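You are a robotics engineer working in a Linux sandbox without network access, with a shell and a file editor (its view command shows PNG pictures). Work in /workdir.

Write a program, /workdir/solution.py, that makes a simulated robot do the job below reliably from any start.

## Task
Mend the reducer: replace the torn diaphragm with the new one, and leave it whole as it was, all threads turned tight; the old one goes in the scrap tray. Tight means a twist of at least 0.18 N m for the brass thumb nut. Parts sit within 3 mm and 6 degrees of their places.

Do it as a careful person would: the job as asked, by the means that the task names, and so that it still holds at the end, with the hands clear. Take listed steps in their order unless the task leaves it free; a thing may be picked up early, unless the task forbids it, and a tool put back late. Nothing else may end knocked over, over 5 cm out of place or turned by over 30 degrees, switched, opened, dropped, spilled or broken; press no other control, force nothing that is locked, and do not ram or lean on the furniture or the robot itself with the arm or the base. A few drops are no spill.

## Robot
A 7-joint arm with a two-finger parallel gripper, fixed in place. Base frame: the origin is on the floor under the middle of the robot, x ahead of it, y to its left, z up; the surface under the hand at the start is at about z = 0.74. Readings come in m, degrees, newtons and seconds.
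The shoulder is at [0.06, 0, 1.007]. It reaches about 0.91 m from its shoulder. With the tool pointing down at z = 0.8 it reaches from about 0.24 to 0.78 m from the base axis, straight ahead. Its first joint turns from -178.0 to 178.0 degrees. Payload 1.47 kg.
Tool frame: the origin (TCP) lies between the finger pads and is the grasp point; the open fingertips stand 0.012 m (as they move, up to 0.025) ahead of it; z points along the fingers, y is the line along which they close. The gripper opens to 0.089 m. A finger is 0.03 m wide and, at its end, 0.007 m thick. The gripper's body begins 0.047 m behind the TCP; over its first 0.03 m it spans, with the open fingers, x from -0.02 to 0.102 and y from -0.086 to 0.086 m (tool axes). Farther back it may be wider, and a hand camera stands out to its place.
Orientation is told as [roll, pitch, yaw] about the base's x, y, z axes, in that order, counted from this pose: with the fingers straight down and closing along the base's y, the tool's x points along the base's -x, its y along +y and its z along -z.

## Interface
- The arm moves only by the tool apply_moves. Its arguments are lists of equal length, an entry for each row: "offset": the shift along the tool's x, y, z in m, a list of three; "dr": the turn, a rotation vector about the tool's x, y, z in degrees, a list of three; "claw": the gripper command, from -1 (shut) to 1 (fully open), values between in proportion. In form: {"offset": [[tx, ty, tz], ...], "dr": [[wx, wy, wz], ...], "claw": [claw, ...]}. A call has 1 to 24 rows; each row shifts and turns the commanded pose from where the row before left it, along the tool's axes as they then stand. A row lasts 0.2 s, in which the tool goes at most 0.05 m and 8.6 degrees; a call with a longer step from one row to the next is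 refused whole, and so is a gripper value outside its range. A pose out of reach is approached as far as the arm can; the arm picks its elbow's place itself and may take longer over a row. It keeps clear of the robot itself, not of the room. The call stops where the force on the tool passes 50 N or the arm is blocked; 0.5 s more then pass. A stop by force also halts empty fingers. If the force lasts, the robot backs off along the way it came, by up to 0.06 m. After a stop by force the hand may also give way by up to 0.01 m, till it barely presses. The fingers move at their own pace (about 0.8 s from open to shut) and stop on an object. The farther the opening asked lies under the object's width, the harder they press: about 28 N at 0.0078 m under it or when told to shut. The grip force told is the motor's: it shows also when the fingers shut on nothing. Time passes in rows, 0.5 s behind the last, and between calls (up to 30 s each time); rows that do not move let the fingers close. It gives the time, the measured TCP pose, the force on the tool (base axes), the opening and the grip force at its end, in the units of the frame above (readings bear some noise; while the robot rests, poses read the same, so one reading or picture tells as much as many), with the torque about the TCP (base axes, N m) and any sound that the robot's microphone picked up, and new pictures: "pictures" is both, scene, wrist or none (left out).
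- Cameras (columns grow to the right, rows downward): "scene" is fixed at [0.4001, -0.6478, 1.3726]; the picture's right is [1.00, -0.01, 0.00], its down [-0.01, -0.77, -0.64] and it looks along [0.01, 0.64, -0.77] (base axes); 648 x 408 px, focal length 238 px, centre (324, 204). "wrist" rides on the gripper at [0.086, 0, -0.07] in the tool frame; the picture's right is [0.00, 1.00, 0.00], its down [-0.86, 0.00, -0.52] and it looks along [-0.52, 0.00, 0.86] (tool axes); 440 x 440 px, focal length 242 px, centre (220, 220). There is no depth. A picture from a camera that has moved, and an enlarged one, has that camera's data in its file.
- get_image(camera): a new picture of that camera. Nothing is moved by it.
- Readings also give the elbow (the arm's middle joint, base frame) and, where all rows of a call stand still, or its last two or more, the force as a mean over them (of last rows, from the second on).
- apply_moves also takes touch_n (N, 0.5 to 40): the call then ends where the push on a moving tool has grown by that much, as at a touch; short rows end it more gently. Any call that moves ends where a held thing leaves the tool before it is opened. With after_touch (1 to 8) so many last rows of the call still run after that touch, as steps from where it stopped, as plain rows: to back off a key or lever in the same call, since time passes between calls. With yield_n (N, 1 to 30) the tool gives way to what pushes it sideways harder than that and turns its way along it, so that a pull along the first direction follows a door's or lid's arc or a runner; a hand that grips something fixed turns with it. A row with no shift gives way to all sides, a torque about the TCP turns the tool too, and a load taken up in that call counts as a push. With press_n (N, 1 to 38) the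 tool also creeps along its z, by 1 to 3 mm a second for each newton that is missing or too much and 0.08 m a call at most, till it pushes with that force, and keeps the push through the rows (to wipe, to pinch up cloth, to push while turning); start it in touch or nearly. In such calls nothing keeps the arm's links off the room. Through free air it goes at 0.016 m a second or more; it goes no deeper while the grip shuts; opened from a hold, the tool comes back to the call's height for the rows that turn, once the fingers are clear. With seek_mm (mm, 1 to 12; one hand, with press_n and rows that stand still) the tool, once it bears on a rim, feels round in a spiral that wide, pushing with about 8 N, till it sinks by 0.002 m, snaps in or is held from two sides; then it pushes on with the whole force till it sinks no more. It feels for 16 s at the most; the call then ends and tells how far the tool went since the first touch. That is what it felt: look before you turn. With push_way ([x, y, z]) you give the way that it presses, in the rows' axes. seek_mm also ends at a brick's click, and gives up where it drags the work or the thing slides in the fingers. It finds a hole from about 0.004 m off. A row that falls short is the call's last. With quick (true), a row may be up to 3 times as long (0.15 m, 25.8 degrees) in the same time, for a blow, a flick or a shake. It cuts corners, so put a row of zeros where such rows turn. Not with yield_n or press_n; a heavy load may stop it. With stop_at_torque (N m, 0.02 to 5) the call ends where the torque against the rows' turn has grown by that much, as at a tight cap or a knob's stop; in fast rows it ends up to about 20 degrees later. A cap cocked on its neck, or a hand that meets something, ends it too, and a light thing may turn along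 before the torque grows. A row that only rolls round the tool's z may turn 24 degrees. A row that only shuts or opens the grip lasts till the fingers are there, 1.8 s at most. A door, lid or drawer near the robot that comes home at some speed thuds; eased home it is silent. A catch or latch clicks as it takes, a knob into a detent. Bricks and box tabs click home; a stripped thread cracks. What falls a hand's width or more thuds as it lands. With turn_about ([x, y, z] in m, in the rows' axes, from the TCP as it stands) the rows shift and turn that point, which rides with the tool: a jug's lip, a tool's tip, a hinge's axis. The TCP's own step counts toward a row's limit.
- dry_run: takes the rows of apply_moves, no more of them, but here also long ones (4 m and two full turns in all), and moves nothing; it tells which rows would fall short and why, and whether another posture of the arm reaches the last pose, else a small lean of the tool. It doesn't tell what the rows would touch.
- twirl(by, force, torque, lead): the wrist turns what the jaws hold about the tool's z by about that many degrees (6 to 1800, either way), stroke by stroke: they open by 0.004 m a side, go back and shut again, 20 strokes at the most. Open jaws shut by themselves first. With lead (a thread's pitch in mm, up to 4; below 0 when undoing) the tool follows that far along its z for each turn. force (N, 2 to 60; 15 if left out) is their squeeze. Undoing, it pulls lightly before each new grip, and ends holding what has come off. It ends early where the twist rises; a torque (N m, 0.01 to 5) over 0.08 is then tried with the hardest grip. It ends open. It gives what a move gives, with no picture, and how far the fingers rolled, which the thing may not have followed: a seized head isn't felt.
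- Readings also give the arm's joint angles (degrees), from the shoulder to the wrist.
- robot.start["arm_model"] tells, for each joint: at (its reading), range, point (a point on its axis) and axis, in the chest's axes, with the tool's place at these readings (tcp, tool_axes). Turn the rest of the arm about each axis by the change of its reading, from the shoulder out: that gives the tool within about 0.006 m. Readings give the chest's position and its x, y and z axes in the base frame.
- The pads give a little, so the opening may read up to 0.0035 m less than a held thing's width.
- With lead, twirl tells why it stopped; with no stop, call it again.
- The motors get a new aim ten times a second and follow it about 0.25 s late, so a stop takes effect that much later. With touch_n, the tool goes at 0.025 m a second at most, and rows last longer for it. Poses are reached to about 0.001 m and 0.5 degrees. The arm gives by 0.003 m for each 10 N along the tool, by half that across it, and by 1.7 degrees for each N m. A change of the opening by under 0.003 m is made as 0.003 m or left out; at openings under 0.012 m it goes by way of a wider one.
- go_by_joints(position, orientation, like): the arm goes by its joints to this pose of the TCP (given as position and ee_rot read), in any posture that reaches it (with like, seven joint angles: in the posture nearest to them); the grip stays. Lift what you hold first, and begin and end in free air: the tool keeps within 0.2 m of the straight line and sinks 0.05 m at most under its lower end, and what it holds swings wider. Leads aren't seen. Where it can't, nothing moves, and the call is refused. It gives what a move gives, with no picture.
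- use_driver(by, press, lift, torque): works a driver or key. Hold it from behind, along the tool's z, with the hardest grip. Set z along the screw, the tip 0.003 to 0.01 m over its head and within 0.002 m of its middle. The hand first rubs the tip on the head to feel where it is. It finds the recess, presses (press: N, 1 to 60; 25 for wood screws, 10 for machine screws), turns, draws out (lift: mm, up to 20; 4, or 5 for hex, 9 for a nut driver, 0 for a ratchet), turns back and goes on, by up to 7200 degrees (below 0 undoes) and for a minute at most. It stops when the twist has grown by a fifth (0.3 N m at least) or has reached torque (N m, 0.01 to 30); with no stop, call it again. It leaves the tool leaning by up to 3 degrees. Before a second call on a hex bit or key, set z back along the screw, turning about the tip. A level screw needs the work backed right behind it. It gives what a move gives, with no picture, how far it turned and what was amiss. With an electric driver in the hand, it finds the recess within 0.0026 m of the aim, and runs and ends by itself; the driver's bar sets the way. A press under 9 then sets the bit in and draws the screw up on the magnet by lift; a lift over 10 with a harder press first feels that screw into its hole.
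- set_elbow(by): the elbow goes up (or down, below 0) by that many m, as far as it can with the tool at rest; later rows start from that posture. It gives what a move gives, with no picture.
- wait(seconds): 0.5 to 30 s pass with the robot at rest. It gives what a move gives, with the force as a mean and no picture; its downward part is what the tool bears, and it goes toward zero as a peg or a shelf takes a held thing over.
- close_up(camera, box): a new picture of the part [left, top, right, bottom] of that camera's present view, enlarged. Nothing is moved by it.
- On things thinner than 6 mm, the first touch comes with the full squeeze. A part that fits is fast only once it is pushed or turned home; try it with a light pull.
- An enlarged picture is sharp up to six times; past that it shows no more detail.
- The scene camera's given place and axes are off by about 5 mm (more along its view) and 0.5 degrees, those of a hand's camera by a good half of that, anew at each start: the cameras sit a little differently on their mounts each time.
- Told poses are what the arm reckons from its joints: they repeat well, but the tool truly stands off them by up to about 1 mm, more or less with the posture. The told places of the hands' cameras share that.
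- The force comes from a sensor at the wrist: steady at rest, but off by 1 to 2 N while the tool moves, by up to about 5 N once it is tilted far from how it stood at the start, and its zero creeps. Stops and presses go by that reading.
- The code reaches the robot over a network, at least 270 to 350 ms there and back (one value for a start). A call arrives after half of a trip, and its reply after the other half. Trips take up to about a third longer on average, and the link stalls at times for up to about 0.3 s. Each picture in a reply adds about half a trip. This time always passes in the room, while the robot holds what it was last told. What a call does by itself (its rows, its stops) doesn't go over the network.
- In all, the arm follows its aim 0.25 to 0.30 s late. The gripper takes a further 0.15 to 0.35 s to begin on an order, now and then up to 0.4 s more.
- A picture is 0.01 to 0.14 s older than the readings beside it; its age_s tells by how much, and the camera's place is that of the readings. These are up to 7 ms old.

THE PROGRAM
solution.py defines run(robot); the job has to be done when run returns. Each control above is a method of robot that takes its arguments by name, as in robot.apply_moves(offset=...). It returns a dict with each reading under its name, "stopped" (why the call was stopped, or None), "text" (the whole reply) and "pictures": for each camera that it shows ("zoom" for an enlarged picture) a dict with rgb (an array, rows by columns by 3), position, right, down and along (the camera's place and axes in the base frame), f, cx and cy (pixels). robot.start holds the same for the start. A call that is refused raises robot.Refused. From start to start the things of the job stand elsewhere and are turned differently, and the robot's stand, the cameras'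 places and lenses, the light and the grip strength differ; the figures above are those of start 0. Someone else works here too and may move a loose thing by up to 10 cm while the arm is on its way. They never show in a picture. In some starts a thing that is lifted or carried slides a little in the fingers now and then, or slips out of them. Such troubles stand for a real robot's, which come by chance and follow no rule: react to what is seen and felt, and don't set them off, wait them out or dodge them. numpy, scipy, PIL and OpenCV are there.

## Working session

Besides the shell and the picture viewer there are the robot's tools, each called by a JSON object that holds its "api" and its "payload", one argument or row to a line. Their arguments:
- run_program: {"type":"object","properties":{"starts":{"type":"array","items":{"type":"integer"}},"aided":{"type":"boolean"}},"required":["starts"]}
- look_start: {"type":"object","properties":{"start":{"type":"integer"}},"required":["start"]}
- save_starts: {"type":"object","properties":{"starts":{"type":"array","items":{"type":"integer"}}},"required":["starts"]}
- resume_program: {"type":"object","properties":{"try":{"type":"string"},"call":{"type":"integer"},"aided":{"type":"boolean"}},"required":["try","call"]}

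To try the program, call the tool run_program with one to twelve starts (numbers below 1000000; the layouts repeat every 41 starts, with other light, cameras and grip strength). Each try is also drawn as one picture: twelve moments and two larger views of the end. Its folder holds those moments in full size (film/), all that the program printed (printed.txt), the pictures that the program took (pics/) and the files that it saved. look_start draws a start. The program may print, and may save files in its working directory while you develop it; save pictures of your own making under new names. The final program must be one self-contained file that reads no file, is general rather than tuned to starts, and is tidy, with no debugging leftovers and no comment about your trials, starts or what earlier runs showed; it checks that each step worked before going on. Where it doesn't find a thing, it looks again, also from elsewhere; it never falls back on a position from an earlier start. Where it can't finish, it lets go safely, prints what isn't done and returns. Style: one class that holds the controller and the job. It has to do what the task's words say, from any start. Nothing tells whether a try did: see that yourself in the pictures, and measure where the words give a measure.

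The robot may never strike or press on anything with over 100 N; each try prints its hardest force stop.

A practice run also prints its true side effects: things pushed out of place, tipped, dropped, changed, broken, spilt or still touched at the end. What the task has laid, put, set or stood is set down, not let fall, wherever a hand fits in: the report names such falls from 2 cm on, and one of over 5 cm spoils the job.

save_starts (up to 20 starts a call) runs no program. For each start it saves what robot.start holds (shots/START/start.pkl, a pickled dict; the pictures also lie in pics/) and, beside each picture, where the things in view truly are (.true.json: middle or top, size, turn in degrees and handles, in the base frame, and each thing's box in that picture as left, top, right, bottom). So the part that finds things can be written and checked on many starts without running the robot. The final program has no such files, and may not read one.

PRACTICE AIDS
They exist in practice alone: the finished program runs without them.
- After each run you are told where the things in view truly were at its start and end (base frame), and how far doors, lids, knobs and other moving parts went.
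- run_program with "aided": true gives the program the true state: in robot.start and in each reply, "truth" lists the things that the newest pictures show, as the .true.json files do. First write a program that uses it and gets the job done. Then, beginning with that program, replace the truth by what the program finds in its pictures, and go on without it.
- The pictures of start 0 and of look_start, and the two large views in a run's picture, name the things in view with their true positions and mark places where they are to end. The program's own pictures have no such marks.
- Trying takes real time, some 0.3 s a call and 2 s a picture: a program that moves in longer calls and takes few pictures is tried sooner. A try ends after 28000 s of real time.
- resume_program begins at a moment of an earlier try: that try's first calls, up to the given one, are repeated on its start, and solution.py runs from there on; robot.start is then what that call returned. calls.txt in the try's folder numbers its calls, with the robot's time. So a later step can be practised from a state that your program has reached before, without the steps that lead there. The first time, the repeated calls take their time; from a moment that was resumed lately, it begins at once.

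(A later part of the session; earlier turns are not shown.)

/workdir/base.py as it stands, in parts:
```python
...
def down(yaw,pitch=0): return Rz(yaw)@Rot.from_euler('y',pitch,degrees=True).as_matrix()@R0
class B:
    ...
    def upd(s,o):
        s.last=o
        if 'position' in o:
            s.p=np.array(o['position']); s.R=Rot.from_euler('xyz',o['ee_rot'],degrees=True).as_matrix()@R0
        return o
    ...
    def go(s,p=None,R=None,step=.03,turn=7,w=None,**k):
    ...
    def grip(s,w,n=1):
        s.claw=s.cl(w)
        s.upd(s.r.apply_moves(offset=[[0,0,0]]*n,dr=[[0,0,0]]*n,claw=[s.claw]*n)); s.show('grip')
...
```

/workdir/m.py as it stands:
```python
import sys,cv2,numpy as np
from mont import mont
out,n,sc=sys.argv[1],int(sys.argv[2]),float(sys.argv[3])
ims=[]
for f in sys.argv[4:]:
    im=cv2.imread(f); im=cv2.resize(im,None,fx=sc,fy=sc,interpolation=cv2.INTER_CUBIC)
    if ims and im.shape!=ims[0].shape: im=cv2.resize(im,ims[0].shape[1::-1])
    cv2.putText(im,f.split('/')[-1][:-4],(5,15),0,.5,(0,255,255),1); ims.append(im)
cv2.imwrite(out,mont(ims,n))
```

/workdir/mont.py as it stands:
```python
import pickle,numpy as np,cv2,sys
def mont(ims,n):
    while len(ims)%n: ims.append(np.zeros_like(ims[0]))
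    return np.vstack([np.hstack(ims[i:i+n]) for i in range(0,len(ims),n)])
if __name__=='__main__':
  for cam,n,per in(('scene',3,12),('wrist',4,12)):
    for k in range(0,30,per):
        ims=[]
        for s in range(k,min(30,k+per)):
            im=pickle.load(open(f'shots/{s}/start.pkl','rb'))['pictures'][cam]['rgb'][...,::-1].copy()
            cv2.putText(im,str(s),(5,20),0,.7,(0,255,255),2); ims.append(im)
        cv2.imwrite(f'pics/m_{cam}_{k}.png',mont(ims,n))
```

{"api": "run_program", "payload": {
  "starts": [0,8,15,5,27,3],
  "aided": true
}}

```text
start 0: the program ran to its end; ended at 58 s after 45 calls; force stops 0; side effects: none; picture: runs/011_start0/film.png
truly, at the start (base frame, m): diaphragm middle [0.589, -0.194, 0.751], turned -73.0 degrees; reducer cover middle [0.546, -0.405, 0.827], turned -135.0 degrees; brass thumb nut middle [0.58, -0.438, 0.817], turned -135.0 degrees; brass thumb nut middle [0.553, -0.338, 0.817], turned -135.0 degrees; brass thumb nut middle [0.479, -0.412, 0.817], turned -135.0 degrees; torn diaphragm middle [0.546, -0.405, 0.809], turned -135.0 degrees; scrap top [0.456, -0.61, 0.744], turned -144.0 degrees
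truly, at the end (base frame, m): diaphragm middle [0.589, -0.194, 0.751], turned -73.0 degrees; reducer cover middle [0.546, -0.405, 0.827], turned -135.0 degrees; brass thumb nut middle [0.58, -0.438, 0.817], turned -135.0 degrees; brass thumb nut middle [0.553, -0.338, 0.817], turned -135.0 degrees; brass thumb nut middle [0.479, -0.412, 0.817], turned -135.0 degrees; torn diaphragm middle [0.546, -0.405, 0.809], turned -135.0 degrees; scrap top [0.456, -0.61, 0.744], turned -144.0 degrees; scrap tray middle [0.456, -0.61, 0.757], turned -144.0 degrees; reducer leaflet middle [0.761, -0.669, 0.873], turned -123.0 degrees; coil cap middle [0.845, -0.173, 0.747], turned -135.0 degrees
]}, {'name': 'torn diaphragm', 'centre': [0.546, -0.405, 0.809], 'size': [0.127, 0.118, 0.022], 'yaw': -135.0, 'tilt': 0, 'foot_top_z': [0.798, 0.82]}, {'name': 'scrap', 'top': [0.456, -0.61, 0.744], 'size': [0.164, 0.154], 'yaw': -144.0}, {'name': 'scrap tray', 'centre': [0.456, -0.61, 0.757], 'size': [0.17, 0.16, 0.035], 'yaw': -144.0, 'tilt': 0, 'foot_top_z': [0.74, 0.775]}, {'name': 'reducer leaflet', 'centre': [0.761, -0.669, 0.873], 'size': [0.42, 0.193, 0.265], 'yaw': -123.0, 'tilt': 0, 'foot_top_z': [0.74, 1.005]}, {'name': 'temperature sensor', 'centre': [0.795, -0.11, 0.765], 'size': [0.018, 0.018, 0.037], 'yaw': -135.0, 'tilt': 0, 'foot_top_z': [0.746, 0.783]}, {'name': 'coil cap', 'centre': [0.845, -0.173, 0.747], 'size': [0.023, 0.023, 0.015], 'yaw': -135.0, 'tilt': 0, 'foot_top_z': [0.74, 0.755]}], 'pictures': {}}
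{'stopped': None, 'text': 'every row is in reach', 'every row is in reach': '', 'truth': [{'name': 'diaphragm', 'centre': [0.589, -0.194, 0.751], 'size': [0.127, 0.118, 0.022], 'yaw': -73.0, 'tilt': 0, 'foot_top_z': [0.74, 0.762]}, {'name': 'reducer cover', 'centre': [0.546, -0.405, 0.827], 'size': [0.127, 0.118, 0.055], 'yaw': -135.0, 'tilt': 0, 'foot_top_z': [0.8, 0.855]}, {'name': 'brass thumb nut', 'centre': [0.58, -0.438, 0.817], 'size': [0.026, 0.026, 0.025], 'yaw': -135.0, 'tilt': 0, 'foot_top_z': [0.805, 0.83]}, {'name': 'brass thumb nut', 'centre': [0.553, -0.338, 0.817], 'size': [0.026, 0.026, 0.025], 'yaw': -135.0, 'tilt': 0, 'foot_top_z': [0.805, 0.83]}, {'name': 'brass thumb nut', 'centre': [0.479, -0.412, 0.817], 'size': [0.026, 0.026, 0.025], 'yaw': -135.0, 'tilt': 0, 'foot_top_z': [0.805, 0.83]}, {'name': 'torn diaphragm', 'centre': [0.546, -0.405, 0.809], 'size': [0.127, 0.118, 0.022], 'yaw': -135.0, 'tilt': 0, 'foot_top_z': [0.798, 0.82]}, {'name': 'scrap', 'top': [0.456, -0.61, 0.744], 'size': [0.164, 0.154], 'yaw': -144.0}, {'name': 'scrap tray', 'centre': [0.456, -0.61, 0.757], 'size': [0.17, 0.16, 0.035], 'yaw': -144.0, 'tilt': 0, 'foot_top_z': [0.74, 0.775]}, {'name': 'reducer leaflet', 'centre': [0.761, -0.669, 0.873], 'size': [0.42, 0.193, 0.265], 'yaw': -123.0, 'tilt': 0, 'foot_top_z': [0.74, 1.005]}, {'name': 'temperature sensor', 'centre': [0.795, -0.11, 0.765], 'size': [0.018, 0.018, 0.037], 'yaw': -135.0, 'tilt': 0, 'foot_top_z': [0.746, 0.783]}, {'name': 'coil cap', 'centre': [0.845, -0.173, 0.747], 'size': [0.023, 0.023, 0.015], 'yaw': -135.0, 'tilt': 0, 'foot_top_z': [0.74, 0.755]}], 'pictures': {}}

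start 8: the program ran to its end; ended at 58 s after 45 calls; force stops 0; side effects: none; picture: runs/011_start8/film.png
truly, at the start (base frame, m): diaphragm middle [0.373, -0.556, 0.751], turned 112.0 degrees; reducer cover middle [0.2, -0.673, 0.827], turned -180.0 degrees; brass thumb nut middle [0.2, -0.72, 0.817], turned -180.0 degrees; brass thumb nut middle [0.252, -0.63, 0.817], turned -180.0 degrees; brass thumb nut middle [0.148, -0.63, 0.817], turned -180.0 degrees; torn diaphragm middle [0.2, -0.673, 0.809], turned -180.0 degrees; scrap top [0.0, -0.705, 0.744], turned 170.0 degrees
truly, at the end (base frame, m): diaphragm middle [0.373, -0.556, 0.751], turned 112.0 degrees; reducer cover middle [0.2, -0.673, 0.827], turned -180.0 degrees; brass thumb nut middle [0.2, -0.72, 0.817], turned -180.0 degrees; brass thumb nut middle [0.252, -0.63, 0.817], turned -180.0 degrees; brass thumb nut middle [0.148, -0.63, 0.817], turned -180.0 degrees; torn diaphragm middle [0.2, -0.673, 0.809], turned -180.0 degrees; scrap top [0.0, -0.705, 0.744], turned 170.0 degrees; scrap tray middle [0.0, -0.705, 0.757], turned 170.0 degrees; reducer leaflet middle [0.146, -0.961, 0.873], turned 179.0 degrees; temperature sensor middle [0.584, -0.64, 0.765], turned -180.0 degrees
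 'centre': [0.0, -0.705, 0.757], 'size': [0.17, 0.16, 0.035], 'yaw': 170.0, 'tilt': 0, 'foot_top_z': [0.74, 0.775]}, {'name': 'reducer leaflet', 'centre': [0.146, -0.961, 0.873], 'size': [0.42, 0.193, 0.265], 'yaw': 179.0, 'tilt': 0, 'foot_top_z': [0.74, 1.005]}, {'name': 'temperature sensor', 'centre': [0.584, -0.64, 0.765], 'size': [0.018, 0.018, 0.037], 'yaw': -180.0, 'tilt': 0, 'foot_top_z': [0.746, 0.783]}, {'name': 'coil cap', 'centre': [0.575, -0.72, 0.747], 'size': [0.023, 0.023, 0.015], 'yaw': -180.0, 'tilt': 0, 'foot_top_z': [0.74, 0.755]}, {'name': 'rubber mount', 'centre': [0.6, -0.8, 0.752], 'size': [0.02, 0.02, 0.025], 'yaw': -180.0, 'tilt': 0, 'foot_top_z': [0.74, 0.765]}], 'pictures': {}}
{'stopped': None, 'text': 'every row is in reach', 'every row is in reach': '', 'truth': [{'name': 'diaphragm', 'centre': [0.373, -0.556, 0.751], 'size': [0.127, 0.118, 0.022], 'yaw': 112.0, 'tilt': 0, 'foot_top_z': [0.74, 0.762]}, {'name': 'reducer cover', 'centre': [0.2, -0.673, 0.827], 'size': [0.127, 0.118, 0.055], 'yaw': -180.0, 'tilt': 0, 'foot_top_z': [0.8, 0.855]}, {'name': 'brass thumb nut', 'centre': [0.2, -0.72, 0.817], 'size': [0.026, 0.026, 0.025], 'yaw': -180.0, 'tilt': 0, 'foot_top_z': [0.805, 0.83]}, {'name': 'brass thumb nut', 'centre': [0.252, -0.63, 0.817], 'size': [0.026, 0.026, 0.025], 'yaw': -180.0, 'tilt': 0, 'foot_top_z': [0.805, 0.83]}, {'name': 'brass thumb nut', 'centre': [0.148, -0.63, 0.817], 'size': [0.026, 0.026, 0.025], 'yaw': -180.0, 'tilt': 0, 'foot_top_z': [0.805, 0.83]}, {'name': 'torn diaphragm', 'centre': [0.2, -0.673, 0.809], 'size': [0.127, 0.118, 0.022], 'yaw': -180.0, 'tilt': 0, 'foot_top_z': [0.798, 0.82]}, {'name': 'scrap', 'top': [0.0, -0.705, 0.744], 'size': [0.164, 0.154], 'yaw': 170.0}, {'name': 'scrap tray', 'centre': [0.0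, -0.705, 0.757], 'size': [0.17, 0.16, 0.035], 'yaw': 170.0, 'tilt': 0, 'foot_top_z': [0.74, 0.775]}, {'name': 'reducer leaflet', 'centre': [0.146, -0.961, 0.873], 'size': [0.42, 0.193, 0.265], 'yaw': 179.0, 'tilt': 0, 'foot_top_z': [0.74, 1.005]}, {'name': 'temperature sensor', 'centre': [0.584, -0.64, 0.765], 'size': [0.018, 0.018, 0.037], 'yaw': -180.0, 'tilt': 0, 'foot_top_z': [0.746, 0.783]}, {'name': 'coil cap', 'centre': [0.575, -0.72, 0.747], 'size': [0.023, 0.023, 0.015], 'yaw': -180.0, 'tilt': 0, 'foot_top_z': [0.74, 0.755]}, {'name': 'rubber mount', 'centre': [0.6, -0.8, 0.752], 'size': [0.02, 0.02, 0.025], 'yaw': -180.0, 'tilt': 0, 'foot_top_z': [0.74, 0.765]}], 'pictures': {}}

start 15: the program ran to its end; ended at 65 s after 45 calls; force stops 0; side effects: none; picture: runs/011_start15/film.png
truly, at the start (base frame, m): diaphragm middle [0.273, 0.473, 0.751], turned -30.0 degrees; reducer cover middle [0.476, 0.547, 0.827], turned -45.0 degrees; brass thumb nut middle [0.509, 0.58, 0.817], turned -45.0 degrees; brass thumb nut middle [0.409, 0.553, 0.817], turned -45.0 degrees; brass thumb nut middle [0.482, 0.48, 0.817], turned -45.0 degrees; torn diaphragm middle [0.476, 0.547, 0.809], turned -45.0 degrees; scrap top [0.583, 0.367, 0.744], turned -46.0 degrees
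truly, at the end (base frame, m): diaphragm middle [0.273, 0.473, 0.751], turned -30.0 degrees; reducer cover middle [0.476, 0.547, 0.827], turned -45.0 degrees; brass thumb nut middle [0.509, 0.58, 0.817], turned -45.0 degrees; brass thumb nut middle [0.409, 0.553, 0.817], turned -45.0 degrees; brass thumb nut middle [0.482, 0.48, 0.817], turned -45.0 degrees; torn diaphragm middle [0.476, 0.547, 0.809], turned -45.0 degrees; scrap top [0.583, 0.367, 0.744], turned -46.0 degrees; scrap tray middle [0.583, 0.367, 0.757], turned -46.0 degrees; temperature sensor middle [0.181, 0.795, 0.765], turned -45.0 degrees; plunger middle [0.154, 0.822, 0.757], turned -45.0 degrees
ap tray', 'centre': [0.583, 0.367, 0.757], 'size': [0.17, 0.16, 0.035], 'yaw': -46.0, 'tilt': 0, 'foot_top_z': [0.74, 0.775]}, {'name': 'reducer leaflet', 'centre': [0.587, 0.818, 0.873], 'size': [0.42, 0.193, 0.265], 'yaw': -40.0, 'tilt': 0, 'foot_top_z': [0.74, 1.005]}, {'name': 'temperature sensor', 'centre': [0.181, 0.795, 0.765], 'size': [0.018, 0.018, 0.037], 'yaw': -45.0, 'tilt': 0, 'foot_top_z': [0.746, 0.783]}, {'name': 'coil cap', 'centre': [0.244, 0.845, 0.747], 'size': [0.023, 0.023, 0.015], 'yaw': -45.0, 'tilt': 0, 'foot_top_z': [0.74, 0.755]}, {'name': 'plunger', 'centre': [0.154, 0.822, 0.757], 'size': [0.012, 0.012, 0.026], 'yaw': -45.0, 'tilt': 0, 'foot_top_z': [0.744, 0.77]}], 'pictures': {}}
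{'stopped': None, 'text': 'every row is in reach', 'every row is in reach': '', 'truth': [{'name': 'diaphragm', 'centre': [0.273, 0.473, 0.751], 'size': [0.127, 0.118, 0.022], 'yaw': -30.0, 'tilt': 0, 'foot_top_z': [0.74, 0.762]}, {'name': 'reducer cover', 'centre': [0.476, 0.547, 0.827], 'size': [0.127, 0.118, 0.055], 'yaw': -45.0, 'tilt': 0, 'foot_top_z': [0.8, 0.855]}, {'name': 'brass thumb nut', 'centre': [0.509, 0.58, 0.817], 'size': [0.026, 0.026, 0.025], 'yaw': -45.0, 'tilt': 0, 'foot_top_z': [0.805, 0.83]}, {'name': 'brass thumb nut', 'centre': [0.409, 0.553, 0.817], 'size': [0.026, 0.026, 0.025], 'yaw': -45.0, 'tilt': 0, 'foot_top_z': [0.805, 0.83]}, {'name': 'brass thumb nut', 'centre': [0.482, 0.48, 0.817], 'size': [0.026, 0.026, 0.025], 'yaw': -45.0, 'tilt': 0, 'foot_top_z': [0.805, 0.83]}, {'name': 'torn diaphragm', 'centre': [0.476, 0.547, 0.809], 'size': [0.127, 0.118, 0.022], 'yaw': -45.0, 'tilt': 0, 'foot_top_z': [0.798, 0.82]}, {'name': 'scrap', 'top': [0.583, 0.367, 0.744], 'size': [0.164, 0.154], 'yaw': -46.0}, {'name': 'scrap tray', 'centre': [0.583, 0.367, 0.757], 'size': [0.17, 0.16, 0.035], 'yaw': -46.0, 'tilt': 0, 'foot_top_z': [0.74, 0.775]}, {'name': 'reducer leaflet', 'centre': [0.587, 0.818, 0.873], 'size': [0.42, 0.193, 0.265], 'yaw': -40.0, 'tilt': 0, 'foot_top_z': [0.74, 1.005]}, {'name': 'temperature sensor', 'centre': [0.181, 0.795, 0.765], 'size': [0.018, 0.018, 0.037], 'yaw': -45.0, 'tilt': 0, 'foot_top_z': [0.746, 0.783]}, {'name': 'coil cap', 'centre': [0.244, 0.845, 0.747], 'size': [0.023, 0.023, 0.015], 'yaw': -45.0, 'tilt': 0, 'foot_top_z': [0.74, 0.755]}, {'name': 'plunger', 'centre': [0.154, 0.822, 0.757], 'size': [0.012, 0.012, 0.026], 'yaw': -45.0, 'tilt': 0, 'foot_top_z': [0.744, 0.77]}], 'pictures': {}}

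start 5: the program ran to its end; ended at 61 s after 45 calls; force stops 0; side effects: none; picture: runs/011_start5/film.png
truly, at the start (base frame, m): diaphragm middle [0.696, 0.32, 0.751], turned -122.0 degrees; reducer cover middle [0.673, 0.15, 0.827], turned -90.0 degrees; brass thumb nut middle [0.72, 0.15, 0.817], turned -90.0 degrees; brass thumb nut middle [0.63, 0.202, 0.817], turned -90.0 degrees; brass thumb nut middle [0.63, 0.098, 0.817], turned -90.0 degrees; torn diaphragm middle [0.673, 0.15, 0.809], turned -90.0 degrees; scrap top [0.673, -0.049, 0.744], turned -80.0 degrees; nozzle set box middle [0.415, -0.49, 0.757], turned 3.0 degrees; brown carton left top flap middle [0.625, -0.505, 0.748], turned to 0.0 degrees (shut 90.0, open 0.0); carton leaflet middle [0.795, -0.277, 0.873], turned 0.0 degrees; fuel switch box middle [0.415, -0.59, 0.755], turned -5.0 degrees; brown carton front top flap middle [0.66, -0.501, 0.742], turned to 0.0 degrees (shut 90.0, open 0.0); scrap tray middle [0.673, -0.049, 0.757], turned -80.0 degrees
truly, at the end (base frame, m): diaphragm middle [0.696, 0.32, 0.751], turned -122.0 degrees; reducer cover middle [0.673, 0.15, 0.827], turned -90.0 degrees; brass thumb nut middle [0.72, 0.15, 0.817], turned -90.0 degrees; brass thumb nut middle [0.63, 0.202, 0.817], turned -90.0 degrees; brass thumb nut middle [0.63, 0.098, 0.817], turned -90.0 degrees; torn diaphragm middle [0.673, 0.15, 0.809], turned -90.0 degrees; scrap top [0.673, -0.049, 0.744], turned -80.0 degrees; scrap tray middle [0.673, -0.049, 0.757], turned -80.0 degrees; reducer leaflet middle [0.997, 0.153, 0.873], turned -76.0 degrees
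truly, parts that move: brown carton left top flap turns from 90 (shut) to 0 (open) degrees: 0 at the start, 0 to 0 on the way, 0 at the end; brown carton front top flap turns from 90 (shut) to 0 (open) degrees: 0 at the start, 0 to 0 on the way, 0 at the end
.0, 'tilt': 0, 'foot_top_z': [0.805, 0.83]}, {'name': 'brass thumb nut', 'centre': [0.63, 0.202, 0.817], 'size': [0.026, 0.026, 0.025], 'yaw': -90.0, 'tilt': 0, 'foot_top_z': [0.805, 0.83]}, {'name': 'brass thumb nut', 'centre': [0.63, 0.098, 0.817], 'size': [0.026, 0.026, 0.025], 'yaw': -90.0, 'tilt': 0, 'foot_top_z': [0.805, 0.83]}, {'name': 'torn diaphragm', 'centre': [0.673, 0.15, 0.809], 'size': [0.127, 0.118, 0.022], 'yaw': -90.0, 'tilt': 0, 'foot_top_z': [0.798, 0.82]}, {'name': 'scrap', 'top': [0.673, -0.049, 0.744], 'size': [0.164, 0.154], 'yaw': -80.0}, {'name': 'scrap tray', 'centre': [0.673, -0.049, 0.757], 'size': [0.17, 0.16, 0.035], 'yaw': -80.0, 'tilt': 0, 'foot_top_z': [0.74, 0.775]}, {'name': 'reducer leaflet', 'centre': [0.997, 0.153, 0.873], 'size': [0.42, 0.193, 0.265], 'yaw': -76.0, 'tilt': 0, 'foot_top_z': [0.74, 1.005]}, {'name': 'coil cap', 'centre': [0.72, 0.525, 0.747], 'size': [0.023, 0.023, 0.015], 'yaw': -90.0, 'tilt': 0, 'foot_top_z': [0.74, 0.755]}], 'pictures': {}}
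{'stopped': None, 'text': 'every row is in reach', 'every row is in reach': '', 'truth': [{'name': 'diaphragm', 'centre': [0.696, 0.32, 0.751], 'size': [0.127, 0.118, 0.022], 'yaw': -122.0, 'tilt': 0, 'foot_top_z': [0.74, 0.762]}, {'name': 'reducer cover', 'centre': [0.673, 0.15, 0.827], 'size': [0.127, 0.118, 0.055], 'yaw': -90.0, 'tilt': 0, 'foot_top_z': [0.8, 0.855]}, {'name': 'brass thumb nut', 'centre': [0.72, 0.15, 0.817], 'size': [0.026, 0.026, 0.025], 'yaw': -90.0, 'tilt': 0, 'foot_top_z': [0.805, 0.83]}, {'name': 'brass thumb nut', 'centre': [0.63, 0.202, 0.817], 'size': [0.026, 0.026, 0.025], 'yaw': -90.0, 'tilt': 0, 'foot_top_z': [0.805, 0.83]}, {'name': 'brass thumb nut', 'centre': [0.63, 0.098, 0.817], 'size': [0.026, 0.026, 0.025], 'yaw': -90.0, 'tilt': 0, 'foot_top_z': [0.805, 0.83]}, {'name': 'torn diaphragm', 'centre': [0.673, 0.15, 0.809], 'size': [0.127, 0.118, 0.022], 'yaw': -90.0, 'tilt': 0, 'foot_top_z': [0.798, 0.82]}, {'name': 'scrap', 'top': [0.673, -0.049, 0.744], 'size': [0.164, 0.154], 'yaw': -80.0}, {'name': 'scrap tray', 'centre': [0.673, -0.049, 0.757], 'size': [0.17, 0.16, 0.035], 'yaw': -80.0, 'tilt': 0, 'foot_top_z': [0.74, 0.775]}, {'name': 'reducer leaflet', 'centre': [0.997, 0.153, 0.873], 'size': [0.42, 0.193, 0.265], 'yaw': -76.0, 'tilt': 0, 'foot_top_z': [0.74, 1.005]}, {'name': 'coil cap', 'centre': [0.72, 0.525, 0.747], 'size': [0.023, 0.023, 0.015], 'yaw': -90.0, 'tilt': 0, 'foot_top_z': [0.74, 0.755]}], 'pictures': {}}

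start 27: the program ran to its end; ended at 61 s after 45 calls; force stops 0; side effects: none; picture: runs/011_start27/film.png
truly, at the start (base frame, m): diaphragm middle [0.52, 0.345, 0.751], turned 134.0 degrees; reducer cover middle [0.673, 0.2, 0.827], turned -90.0 degrees; brass thumb nut middle [0.72, 0.2, 0.817], turned -90.0 degrees; brass thumb nut middle [0.63, 0.252, 0.817], turned -90.0 degrees; brass thumb nut middle [0.63, 0.148, 0.817], turned -90.0 degrees; torn diaphragm middle [0.673, 0.2, 0.809], turned -90.0 degrees
truly, at the end (base frame, m): diaphragm middle [0.52, 0.345, 0.751], turned 134.0 degrees; reducer cover middle [0.673, 0.2, 0.827], turned -90.0 degrees; brass thumb nut middle [0.72, 0.2, 0.817], turned -90.0 degrees; brass thumb nut middle [0.63, 0.252, 0.817], turned -90.0 degrees; brass thumb nut middle [0.63, 0.148, 0.817], turned -90.0 degrees; torn diaphragm middle [0.673, 0.2, 0.809], turned -90.0 degrees; scrap tray middle [0.755, -0.013, 0.757], turned -80.0 degrees; reducer leaflet middle [1.023, 0.135, 0.873], turned -84.0 degrees
: -90.0, 'tilt': 0, 'foot_top_z': [0.805, 0.83]}, {'name': 'brass thumb nut', 'centre': [0.63, 0.252, 0.817], 'size': [0.026, 0.026, 0.025], 'yaw': -90.0, 'tilt': 0, 'foot_top_z': [0.805, 0.83]}, {'name': 'brass thumb nut', 'centre': [0.63, 0.148, 0.817], 'size': [0.026, 0.026, 0.025], 'yaw': -90.0, 'tilt': 0, 'foot_top_z': [0.805, 0.83]}, {'name': 'torn diaphragm', 'centre': [0.673, 0.2, 0.809], 'size': [0.127, 0.118, 0.022], 'yaw': -90.0, 'tilt': 0, 'foot_top_z': [0.798, 0.82]}, {'name': 'scrap', 'top': [0.755, -0.013, 0.744], 'size': [0.164, 0.154], 'yaw': -80.0}, {'name': 'scrap tray', 'centre': [0.755, -0.013, 0.757], 'size': [0.17, 0.16, 0.035], 'yaw': -80.0, 'tilt': 0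, 'foot_top_z': [0.74, 0.775]}, {'name': 'reducer leaflet', 'centre': [1.023, 0.135, 0.873], 'size': [0.42, 0.193, 0.265], 'yaw': -84.0, 'tilt': 0, 'foot_top_z': [0.74, 1.005]}, {'name': 'coil cap', 'centre': [0.72, 0.575, 0.747], 'size': [0.023, 0.023, 0.015], 'yaw': -90.0, 'tilt': 0, 'foot_top_z': [0.74, 0.755]}], 'pictures': {}}
{'stopped': None, 'text': 'every row is in reach', 'every row is in reach': '', 'truth': [{'name': 'diaphragm', 'centre': [0.52, 0.345, 0.751], 'size': [0.127, 0.118, 0.022], 'yaw': 134.0, 'tilt': 0, 'foot_top_z': [0.74, 0.762]}, {'name': 'reducer cover', 'centre': [0.673, 0.2, 0.827], 'size': [0.127, 0.118, 0.055], 'yaw': -90.0, 'tilt': 0, 'foot_top_z': [0.8, 0.855]}, {'name': 'brass thumb nut', 'centre': [0.72, 0.2, 0.817], 'size': [0.026, 0.026, 0.025], 'yaw': -90.0, 'tilt': 0, 'foot_top_z': [0.805, 0.83]}, {'name': 'brass thumb nut', 'centre': [0.63, 0.252, 0.817], 'size': [0.026, 0.026, 0.025], 'yaw': -90.0, 'tilt': 0, 'foot_top_z': [0.805, 0.83]}, {'name': 'brass thumb nut', 'centre': [0.63, 0.148, 0.817], 'size': [0.026, 0.026, 0.025], 'yaw': -90.0, 'tilt': 0, 'foot_top_z': [0.805, 0.83]}, {'name': 'torn diaphragm', 'centre': [0.673, 0.2, 0.809], 'size': [0.127, 0.118, 0.022], 'yaw': -90.0, 'tilt': 0, 'foot_top_z': [0.798, 0.82]}, {'name': 'scrap', 'top': [0.755, -0.013, 0.744], 'size': [0.164, 0.154], 'yaw': -80.0}, {'name': 'scrap tray', 'centre': [0.755, -0.013, 0.757], 'size': [0.17, 0.16, 0.035], 'yaw': -80.0, 'tilt': 0, 'foot_top_z': [0.74, 0.775]}, {'name': 'reducer leaflet', 'centre': [1.023, 0.135, 0.873], 'size': [0.42, 0.193, 0.265], 'yaw': -84.0, 'tilt': 0, 'foot_top_z': [0.74, 1.005]}, {'name': 'coil cap', 'centre': [0.72, 0.575, 0.747], 'size': [0.023, 0.023, 0.015], 'yaw': -90.0, 'tilt': 0, 'foot_top_z': [0.74, 0.755]}],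 'pictures': {}}

start 3: the program ran to its end; ended at 59 s after 45 calls; force stops 0; side effects: none; picture: runs/011_start3/film.png
truly, at the start (base frame, m): diaphragm middle [0.741, 0.184, 0.751], turned 56.0 degrees; reducer cover middle [0.723, 0.0, 0.827], turned -90.0 degrees; brass thumb nut middle [0.77, 0.0, 0.817], turned -90.0 degrees; brass thumb nut middle [0.68, 0.052, 0.817], turned -90.0 degrees; brass thumb nut middle [0.68, -0.052, 0.817], turned -90.0 degrees; scrap top [0.811, -0.219, 0.744], turned -92.0 degrees
truly, at the end (base frame, m): diaphragm middle [0.741, 0.184, 0.751], turned 56.0 degrees; reducer cover middle [0.723, 0.0, 0.827], turned -90.0 degrees; brass thumb nut middle [0.77, 0.0, 0.817], turned -90.0 degrees; brass thumb nut middle [0.68, 0.052, 0.817], turned -90.0 degrees; brass thumb nut middle [0.68, -0.052, 0.817], turned -90.0 degrees; torn diaphragm middle [0.723, 0.0, 0.809], turned -90.0 degrees; scrap tray middle [0.811, -0.219, 0.757], turned -92.0 degrees; reducer leaflet middle [1.055, -0.088, 0.873], turned -80.0 degrees
lt': 0, 'foot_top_z': [0.74, 0.762]}, {'name': 'reducer cover', 'centre': [0.723, 0.0, 0.827], 'size': [0.127, 0.118, 0.055], 'yaw': -90.0, 'tilt': 0, 'foot_top_z': [0.8, 0.855]}, {'name': 'brass thumb nut', 'centre': [0.77, 0.0, 0.817], 'size': [0.026, 0.026, 0.025], 'yaw': -90.0, 'tilt': 0, 'foot_top_z': [0.805, 0.83]}, {'name': 'brass thumb nut', 'centre': [0.68, 0.052, 0.817], 'size': [0.026, 0.026, 0.025], 'yaw': -90.0, 'tilt': 0, 'foot_top_z': [0.805, 0.83]}, {'name': 'brass thumb nut', 'centre': [0.68, -0.052, 0.817], 'size': [0.026, 0.026, 0.025], 'yaw': -90.0, 'tilt': 0, 'foot_top_z': [0.805, 0.83]}, {'name': 'torn diaphragm', 'centre': [0.723, 0.0, 0.809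], 'size': [0.127, 0.118, 0.022], 'yaw': -90.0, 'tilt': 0, 'foot_top_z': [0.798, 0.82]}, {'name': 'scrap', 'top': [0.811, -0.219, 0.744], 'size': [0.164, 0.154], 'yaw': -92.0}, {'name': 'scrap tray', 'centre': [0.811, -0.219, 0.757], 'size': [0.17, 0.16, 0.035], 'yaw': -92.0, 'tilt': 0, 'foot_top_z': [0.74, 0.775]}, {'name': 'reducer leaflet', 'centre': [1.055, -0.088, 0.873], 'size': [0.42, 0.193, 0.265], 'yaw': -80.0, 'tilt': 0, 'foot_top_z': [0.74, 1.005]}], 'pictures': {}}
{'stopped': None, 'text': 'every row is in reach', 'every row is in reach': '', 'truth': [{'name': 'diaphragm', 'centre': [0.741, 0.184, 0.751], 'size': [0.127, 0.118, 0.022], 'yaw': 56.0, 'tilt': 0, 'foot_top_z': [0.74, 0.762]}, {'name': 'reducer cover', 'centre': [0.723, 0.0, 0.827], 'size': [0.127, 0.118, 0.055], 'yaw': -90.0, 'tilt': 0, 'foot_top_z': [0.8, 0.855]}, {'name': 'brass thumb nut', 'centre': [0.77, 0.0, 0.817], 'size': [0.026, 0.026, 0.025], 'yaw': -90.0, 'tilt': 0, 'foot_top_z': [0.805, 0.83]}, {'name': 'brass thumb nut', 'centre': [0.68, 0.052, 0.817], 'size': [0.026, 0.026, 0.025], 'yaw': -90.0, 'tilt': 0, 'foot_top_z': [0.805, 0.83]}, {'name': 'brass thumb nut', 'centre': [0.68, -0.052, 0.817], 'size': [0.026, 0.026, 0.025], 'yaw': -90.0, 'tilt': 0, 'foot_top_z': [0.805, 0.83]}, {'name': 'torn diaphragm', 'centre': [0.723, 0.0, 0.809], 'size': [0.127, 0.118, 0.022], 'yaw': -90.0, 'tilt': 0, 'foot_top_z': [0.798, 0.82]}, {'name': 'scrap', 'top': [0.811, -0.219, 0.744], 'size': [0.164, 0.154], 'yaw': -92.0}, {'name': 'scrap tray', 'centre': [0.811, -0.219, 0.757], 'size': [0.17, 0.16, 0.035], 'yaw': -92.0, 'tilt': 0, 'foot_top_z': [0.74, 0.775]}, {'name': 'reducer leaflet', 'centre': [1.055, -0.088, 0.873], 'size': [0.42, 0.193, 0.265], 'yaw': -80.0, 'tilt': 0, 'foot_top_z': [0.74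, 1.005]}], 'pictures': {}}
```

```bash
cd /workdir; ls runs; grep -h -E "^(REF|joint angles|t:)" runs/01[1-6]*/printed.txt; grep -v "^go" runs/*start8/printed.txt | tail -37|cut -c1-600
```

```text
002_start1
004_start2
005_start2
006_start2
007_start2
008_start2
009_start2
010_start2
011_start0
011_start15
011_start27
011_start3
011_start5
011_start8
t: 3.2
joint angles: [-39.1, -11.3, -0.5, 110.4, -0.2, 81.0, 0.0]
t: 2.7
joint angles: [53.0, -11.3, -0.1, 110.5, -0.1, 80.9, 0.1]
t: 3.4
joint angles: [21.0, -11.3, -2.4, 110.4, -0.3, 81.1, 0.4]
t: 3.8
joint angles: [-2.9, -11.3, 2.6, 110.4, 0.3, 81.0, -0.4]
t: 3.9
joint angles: [12.3, -11.5, 1.5, 110.6, 0.3, 80.8, -0.5]
t: 3.1
joint angles: [-75.5, -11.1, -2.3, 110.2, -0.3, 81.1, 0.3]
joint angles: [-75.5, -11.1, -2.3, 110.2, -0.3, 81.1, 0.3]
elbow: [0.057, 0.004, 1.3052]
chest position: [0.0, 0.0, 1.0069]
chest axes: [[1.0, 0.0, 0.0], [0.0, 1.0, 0.0], [0.0, 0.0, 1.0]]
[-77.6, 19.2, -0.4, 89.6, 0.0, 46.0, 0.0]
[-77.1, 53.7, -2.9, 42.3, 2.2, 84.0, 11.1] [170.0, -190.0]
[-69.3, 21.4, -7.9, 104.9, -6.0, 29.8, 18.3] [190.0, -220.0]
[-64.8, 43.1, -17.1, 63.3, 2.2, 71.7, 72.2] [110.0, -260.0]
[-65.4, 44.9, -24.3, 61.1, 17.4, 77.5, 123.0] [60.0, -320.0]
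[-77.6, 60.9, -10.3, 24.9, 9.0, 94.4, 65.3] [110.0, -250.0]
[-86.4, 38.3, 8.8, 71.1, 2.7, 64.4, -50.8] [240.0, -140.0]
[-84.4, 45.6, 14.6, 57.5, -10.7, 78.5, -101.8] [290.0, -80.0]
[-75.3, 47.3, -5.0, 58.1, 3.7, 74.9, 10.6] [180.0, -200.0]
D [0.5 0.  0. ] [-0.1 -0.1  0.5] [-0.1, 0.3, 90.3]
D [0.5 0.  0. ] [1.1 0.4 0.5] [0.0, 0.3, 90.3]
D [0.5 0.  0. ] [ 0.  -0.1 -0.5] [-0.1, 0.3, 90.3]
D [-0.5  0.   0. ] [-0.   0.   0.1] [-0.1, 0.3, 90.3]
D [-0.5  0.   0. ] [-1.   0.5 -0.3] [-0.1, 0.4, 90.3]
D [-0.5  0.   0. ] [-0.2 -1.1  0.2] [0.0, 0.3, 90.3]
D [0.  0.5 0. ] [ 0.2  1.3 -0.1] [-0.1, 0.3, 90.3]
D [0.  0.5 0. ] [-0.5  0.2 -0.3] [-0.1, 0.4, 90.3]
D [0.  0.5 0. ] [0.2 1.1 0.6] [-0.1, 0.3, 90.3]
D [ 0.  -0.5  0. ] [-0.5 -1.3 -0.2] [-0.1, 0.3, 90.3]
D [ 0.  -0.5  0. ] [0.1 0.1 0. ] [-0.1, 0.3, 90.3]
D [ 0.  -0.5  0. ] [-0.1 -1.  -0.3] [-0.1, 0.4, 90.3]
D [0.  0.  0.5] [-0.1  0.1  0.3] [-0.1, 0.3, 90.3]
D [0.  0.  0.5] [ 0.1 -0.1  1. ] [-0.1, 0.3, 90.3]
D [ 0.   0.  -0.5] [ 0.  -0.  -0.1] [-0.1, 0.3, 90.3]
D [ 0.   0.  -0.5] [-0.2 -0.  -1.1] [-0.1, 0.3, 90.3]
D [0 0 0] [0. 0. 0.] [-0.1, 0.3, 90.3]
D [0 0 0] [0. 0. 0.] [-0.1, 0.3, 90.3]
D [0.  0.2 0. ] [0. 0. 0.] [-0.1, 0.3, 90.3]
D [ 0.  -0.2  0. ] [0. 0. 0.] [-0.1, 0.3, 90.3]
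D [0.2 0.  0. ] [0. 0. 0.] [-0.1, 0.3, 90.3]
D [-0.2  0.   0. ] [0. 0. 0.] [-0.1, 0.3, 90.3]
{'stopped': None, 'text': 'would fall short: row 1 (row 1: the arm is stretched; short by 0.263 m and 0.0 degrees; no clear posture reaches the last pose from here)', 'would fall short': 'row 1 (row 1: the arm is stretched; short by 0.263 m and 0.0 degrees; no clear posture reaches the last pose from here)', 'truth': [{'name': 'diaphragm', 'centre': [0.373, -0.556, 0.751], 'size': [0.127, 0.118, 0.022], 'yaw': 112.0, 'tilt': 0, 'foot_top_z': [0.74, 0.762]}, {'name': 'reducer cover', 'centre': [0.2, -0.673, 0.827], 'size': [0.127, 0.118, 0.055], 'yaw': -180.0, 'tilt': 0, 'foot_top_z': [0.8, 0.8
{'stopped': None, 'text': 'every row is in reach', 'every row is in reach': '', 'truth': [{'name': 'diaphragm', 'centre': [0.373, -0.556, 0.751], 'size': [0.127, 0.118, 0.022], 'yaw': 112.0, 'tilt': 0, 'foot_top_z': [0.74, 0.762]}, {'name': 'reducer cover', 'centre': [0.2, -0.673, 0.827], 'size': [0.127, 0.118, 0.055], 'yaw': -180.0, 'tilt': 0, 'foot_top_z': [0.8, 0.855]}, {'name': 'brass thumb nut', 'centre': [0.2, -0.72, 0.817], 'size': [0.026, 0.026, 0.025], 'yaw': -180.0, 'tilt': 0, 'foot_top_z': [0.805, 0.83]}, {'name': 'brass thumb nut', 'centre': [0.252, -0.63, 0.817], 'size': [0.026, 0
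```

```bash
cd /workdir; python3 m.py pics/a.png 6 .7 runs/011_start{0,8,15,5,27,3}/v1.png runs/011_start{0,8,15,5,27,3}/cal0.png runs/011_start{0,8,15,5,27,3}/cal1.png runs/011_start{0,8,15,5,27,3}/cal3.png
```

```text
(no output)
```

View /workdir/pics/a.png

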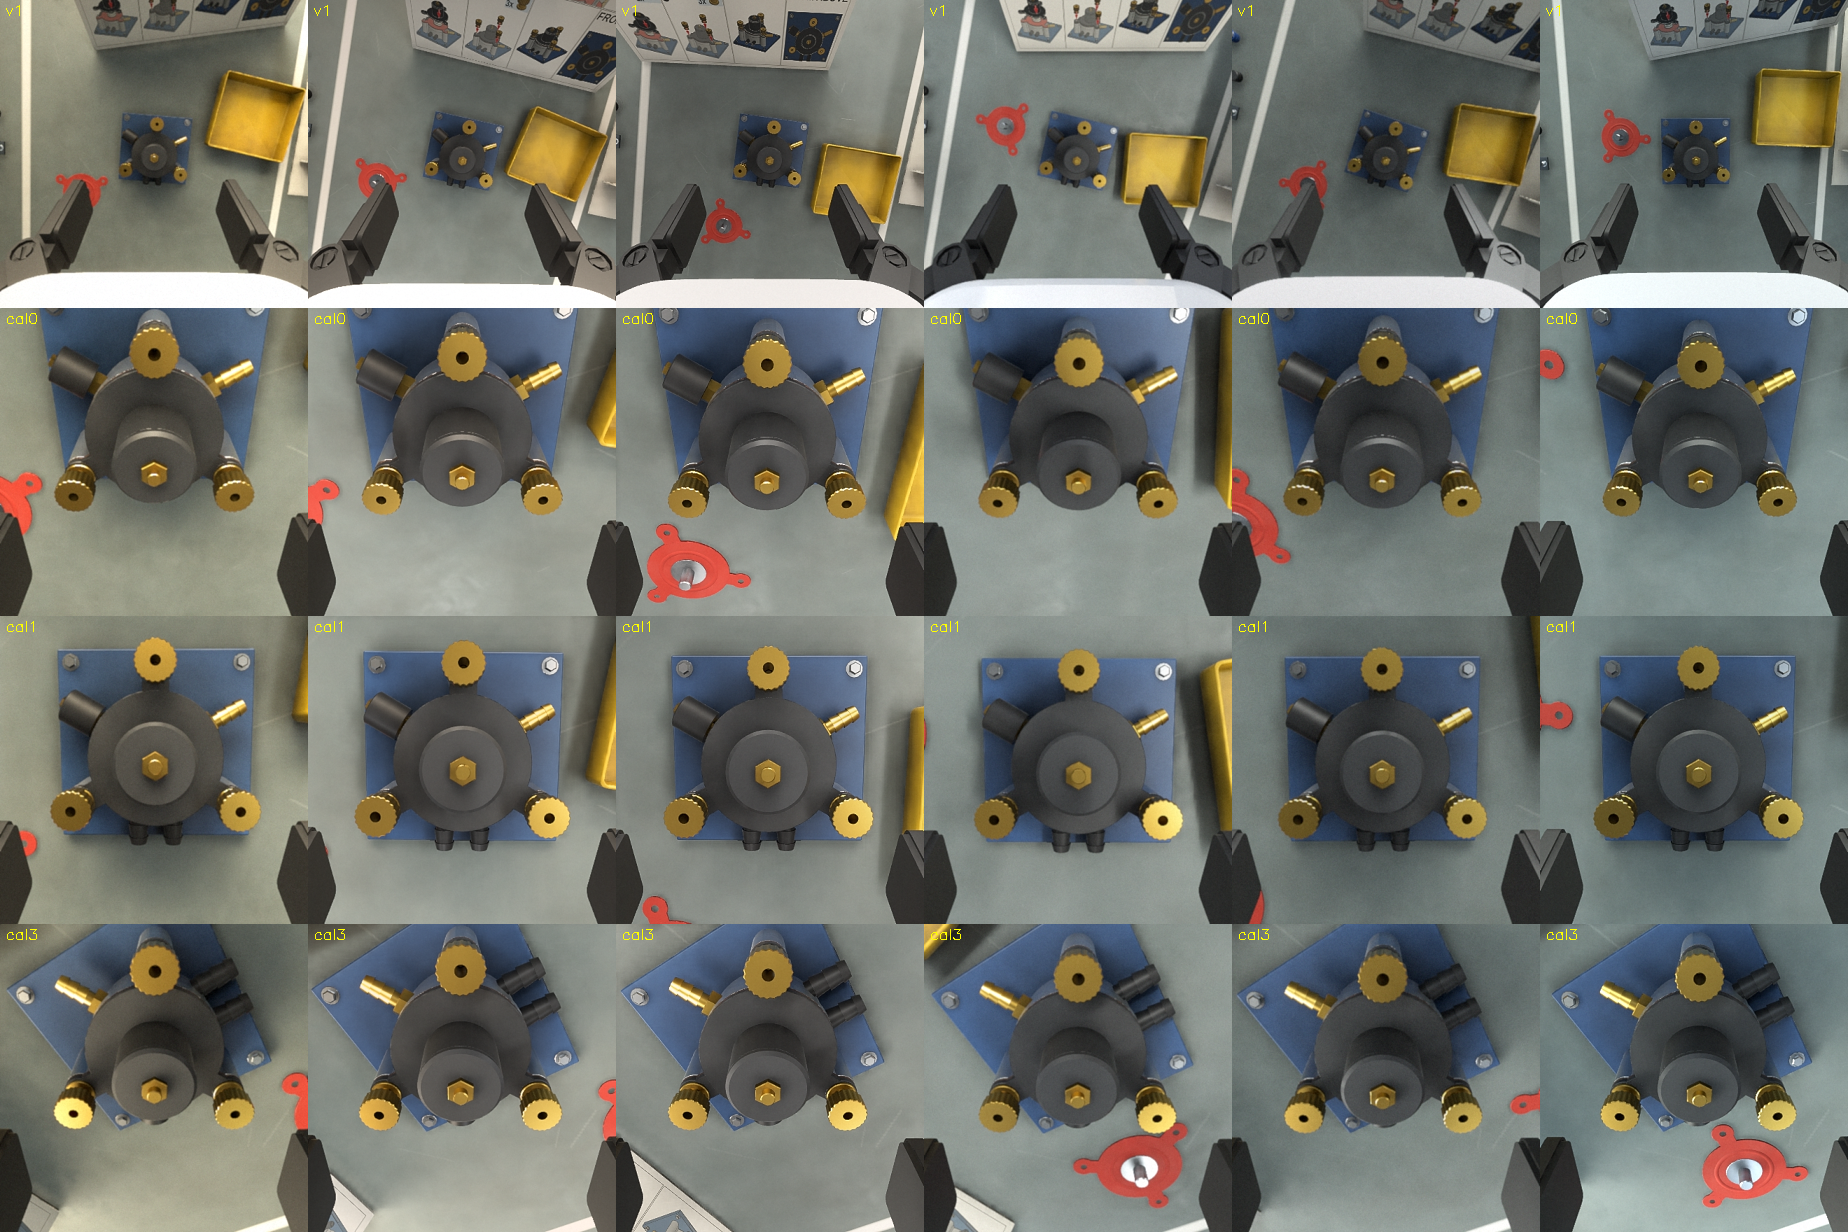

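```bash
cd /workdir; cat > e8.py <<'E'
def run(robot):
    import sys
    b=B(robot); f=open('log.txt','w'); so=sys.stdout; sys.stdout=f
    c=np.array([.66,0,.83]); az=0
    b.upd(robot.go_by_joints(position=[.48,0,1.08],orientation=[0,0,180],like=[az,0,0,100,0,80,0]))
    b.go([.63,.052,.89],down(180),w=.04); b.go([.63,.052,.837],down(180),step=.005); b.grip(0)
    def turn(a,n,**k):
        o=b.upd(robot.apply_moves(offset=[[0,0,0]]*n,dr=[[0,0,a/n]]*n,claw=[-1]*n,**k))
        w=robot.apply_moves(offset=[[0,0,0]]*3,dr=[[0,0,0]]*3,claw=[-1]*3,pictures='wrist')
        print('S',a,n,k,o['ee_rot'][2],o['moment'][2],w['moment'][2],w['mean force'],o['width'],[t['yaw'] for t in w['truth'] if 'nut' in t['name'] and t['centre'][1]>.03],(o['stopped'] or '')[:90],[l for l in o['text'].split('\n') if 'sound' in l or 'heard' in l])
    for i in range(6): turn(-2,1)
    for i in range(3): turn(-10,2)
    turn(-48,4)
    turn(60,4)
    for i in range(14): turn(4,2)
    turn(-116,8)
    turn(160,8,stop_at_torque=.1)
    turn(-100,8)
    turn(120,24,stop_at_torque=.2)
    turn(40,8);turn(40,2)
    f.close(); sys.stdout=so
E
cat base.py e8.py > solution.py
```

```text
(no output)
```

{"api": "run_program", "payload": {
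  "starts": [2],
  "aided": true
}}

```text
start 2: the program ran to its end; ended at 110 s after 66 calls; force stops 0; side effects: rd nut is still touched; picture: runs/012_start2/film.png
truly, at the start (base frame, m): diaphragm middle [0.679, 0.167, 0.751], turned -160.0 degrees; reducer cover middle [0.673, 0.0, 0.827], turned -90.0 degrees; brass thumb nut middle [0.72, 0.0, 0.817], turned -90.0 degrees; brass thumb nut middle [0.63, 0.052, 0.817], turned -90.0 degrees; brass thumb nut middle [0.63, -0.052, 0.817], turned -90.0 degrees; torn diaphragm middle [0.673, 0.0, 0.809], turned -90.0 degrees; scrap top [0.692, -0.194, 0.744], turned -94.0 degrees
truly, at the end (base frame, m): diaphragm middle [0.679, 0.167, 0.751], turned -160.0 degrees; reducer cover middle [0.673, 0.0, 0.827], turned -90.0 degrees; brass thumb nut middle [0.72, 0.0, 0.817], turned -90.0 degrees; brass thumb nut middle [0.63, 0.052, 0.817], turned -105.0 degrees; brass thumb nut middle [0.63, -0.052, 0.817], turned -90.0 degrees; torn diaphragm middle [0.673, 0.0, 0.809], turned -90.0 degrees; scrap top [0.692, -0.194, 0.744], turned -94.0 degrees; scrap tray middle [0.692, -0.194, 0.757], turned -94.0 degrees; temperature sensor middle [0.64, 0.384, 0.765], turned -90.0 degrees; coil cap middle [0.72, 0.375, 0.747], turned -90.0 degrees; reducer leaflet middle [0.999, -0.016, 0.873], turned -98.0 degrees; coil cap middle [0.72, 0.43, 0.747], turned -90.0 degrees
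```

```bash
cd /workdir; grep ^S runs/012*/log.txt
```

```text
S -2 1 {} -178.4 -0.1 -0.09 [0.12, -0.21, -0.11] 0.0257 [-88.0]  []
S -2 1 {} -176.6 -0.08 -0.05 [0.16, -0.2, -0.1] 0.0257 [-86.0]  []
S -2 1 {} -174.4 -0.09 0.09 [0.26, -0.17, -0.04] 0.0257 [-84.0]  []
S -2 1 {} -172.5 -0.07 -0.07 [0.12, 0.03, 0.07] 0.0257 [-82.0]  []
S -2 1 {} -170.3 -0.04 -0.07 [0.04, 0.01, -0.02] 0.0257 [-80.0]  []
S -2 1 {} -168.5 -0.02 0.05 [0.24, -0.33, 0.02] 0.0257 [-78.0]  []
S -10 2 {} -158.4 0.0 0.03 [0.22, -0.29, 0.0] 0.0257 [-68.0]  []
S -10 2 {} -148.4 -0.02 0.01 [0.08, -0.04, 0.0] 0.0257 [-58.0]  []
S -10 2 {} -138.2 -0.01 0.02 [0.18, -0.11, 0.17] 0.0257 [-48.0]  []
S -48 4 {} -90.1 0.0 0.01 [1.94, -1.29, 0.28] 0.0257 [0.0]  []
S 60 4 {} -150.4 0.02 -0.02 [0.3, -0.31, -0.07] 0.0257 [-60.0]  []
S 4 2 {} -154.4 0.02 0.01 [0.07, -0.21, 0.02] 0.0257 [-64.0]  []
S 4 2 {} -158.3 0.02 -0.01 [-0.03, 0.14, 0.11] 0.0257 [-68.0]  []
S 4 2 {} -162.4 0.02 0.02 [0.04, 0.16, -0.07] 0.0257 [-72.0]  []
S 4 2 {} -166.2 0.06 0.04 [0.04, 0.05, 0.23] 0.0257 [-76.0]  []
S 4 2 {} -170.1 0.04 0.0 [0.13, 0.21, -0.21] 0.0257 [-80.0]  []
S 4 2 {} -174.0 -0.1 0.01 [0.18, -0.11, -0.14] 0.0257 [-84.0]  []
S 4 2 {} -178.2 0.12 -0.09 [0.14, -0.14, 0.06] 0.0257 [-88.0]  []
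S 4 2 {} 177.8 0.03 0.14 [0.08, 0.6, 0.06] 0.0257 [-92.0]  []
S 4 2 {} 174.0 0.22 -0.07 [0.07, -0.18, 0.11] 0.0257 [-94.0]  []
S 4 2 {} 170.2 0.16 0.12 [0.15, 0.14, -0.02] 0.0254 [-94.0]  []
S 4 2 {} 165.8 0.1 0.04 [0.03, 0.5, 0.19] 0.0254 [-94.0]  []
S 4 2 {} 162.0 0.2 -0.02 [-0.08, 0.1, 0.12] 0.025 [-95.0]  []
S 4 2 {} 158.1 0.26 0.18 [-1.55, 2.14, -0.01] 0.025 [-97.0]  []
S 4 2 {} 154.3 0.29 0.09 [-0.13, 1.0, 0.21] 0.025 [-99.0]  []
S -116 8 {} -90.2 -0.02 -0.01 [2.5, -1.45, 0.15] 0.025 [16.0]  []
S 160 8 {'stop_at_torque': 0.1} 166.2 -0.06 -0.08 [-0.45, -0.04, 0.29] 0.025 [-88.0] stopped in row 7: the torque grew by the amount asked; the commanded pose is now the measu []
S -100 8 {} -93.2 -0.03 -0.03 [1.52, -2.23, 2.75] 0.025 [12.0]  []
S 120 24 {'stop_at_torque': 0.2} 161.2 -0.1 0.14 [0.6, -0.55, 0.47] 0.025 [-93.0] stopped in row 22: the torque grew by the amount asked; the commanded pose is now the meas []
S 40 8 {} 121.7 0.12 0.02 [1.6, -1.48, 0.47] 0.025 [-104.0]  []
S 40 2 {} 81.7 0.29 0.16 [2.72, 1.87, 0.11] 0.0254 [-105.0]  []
```

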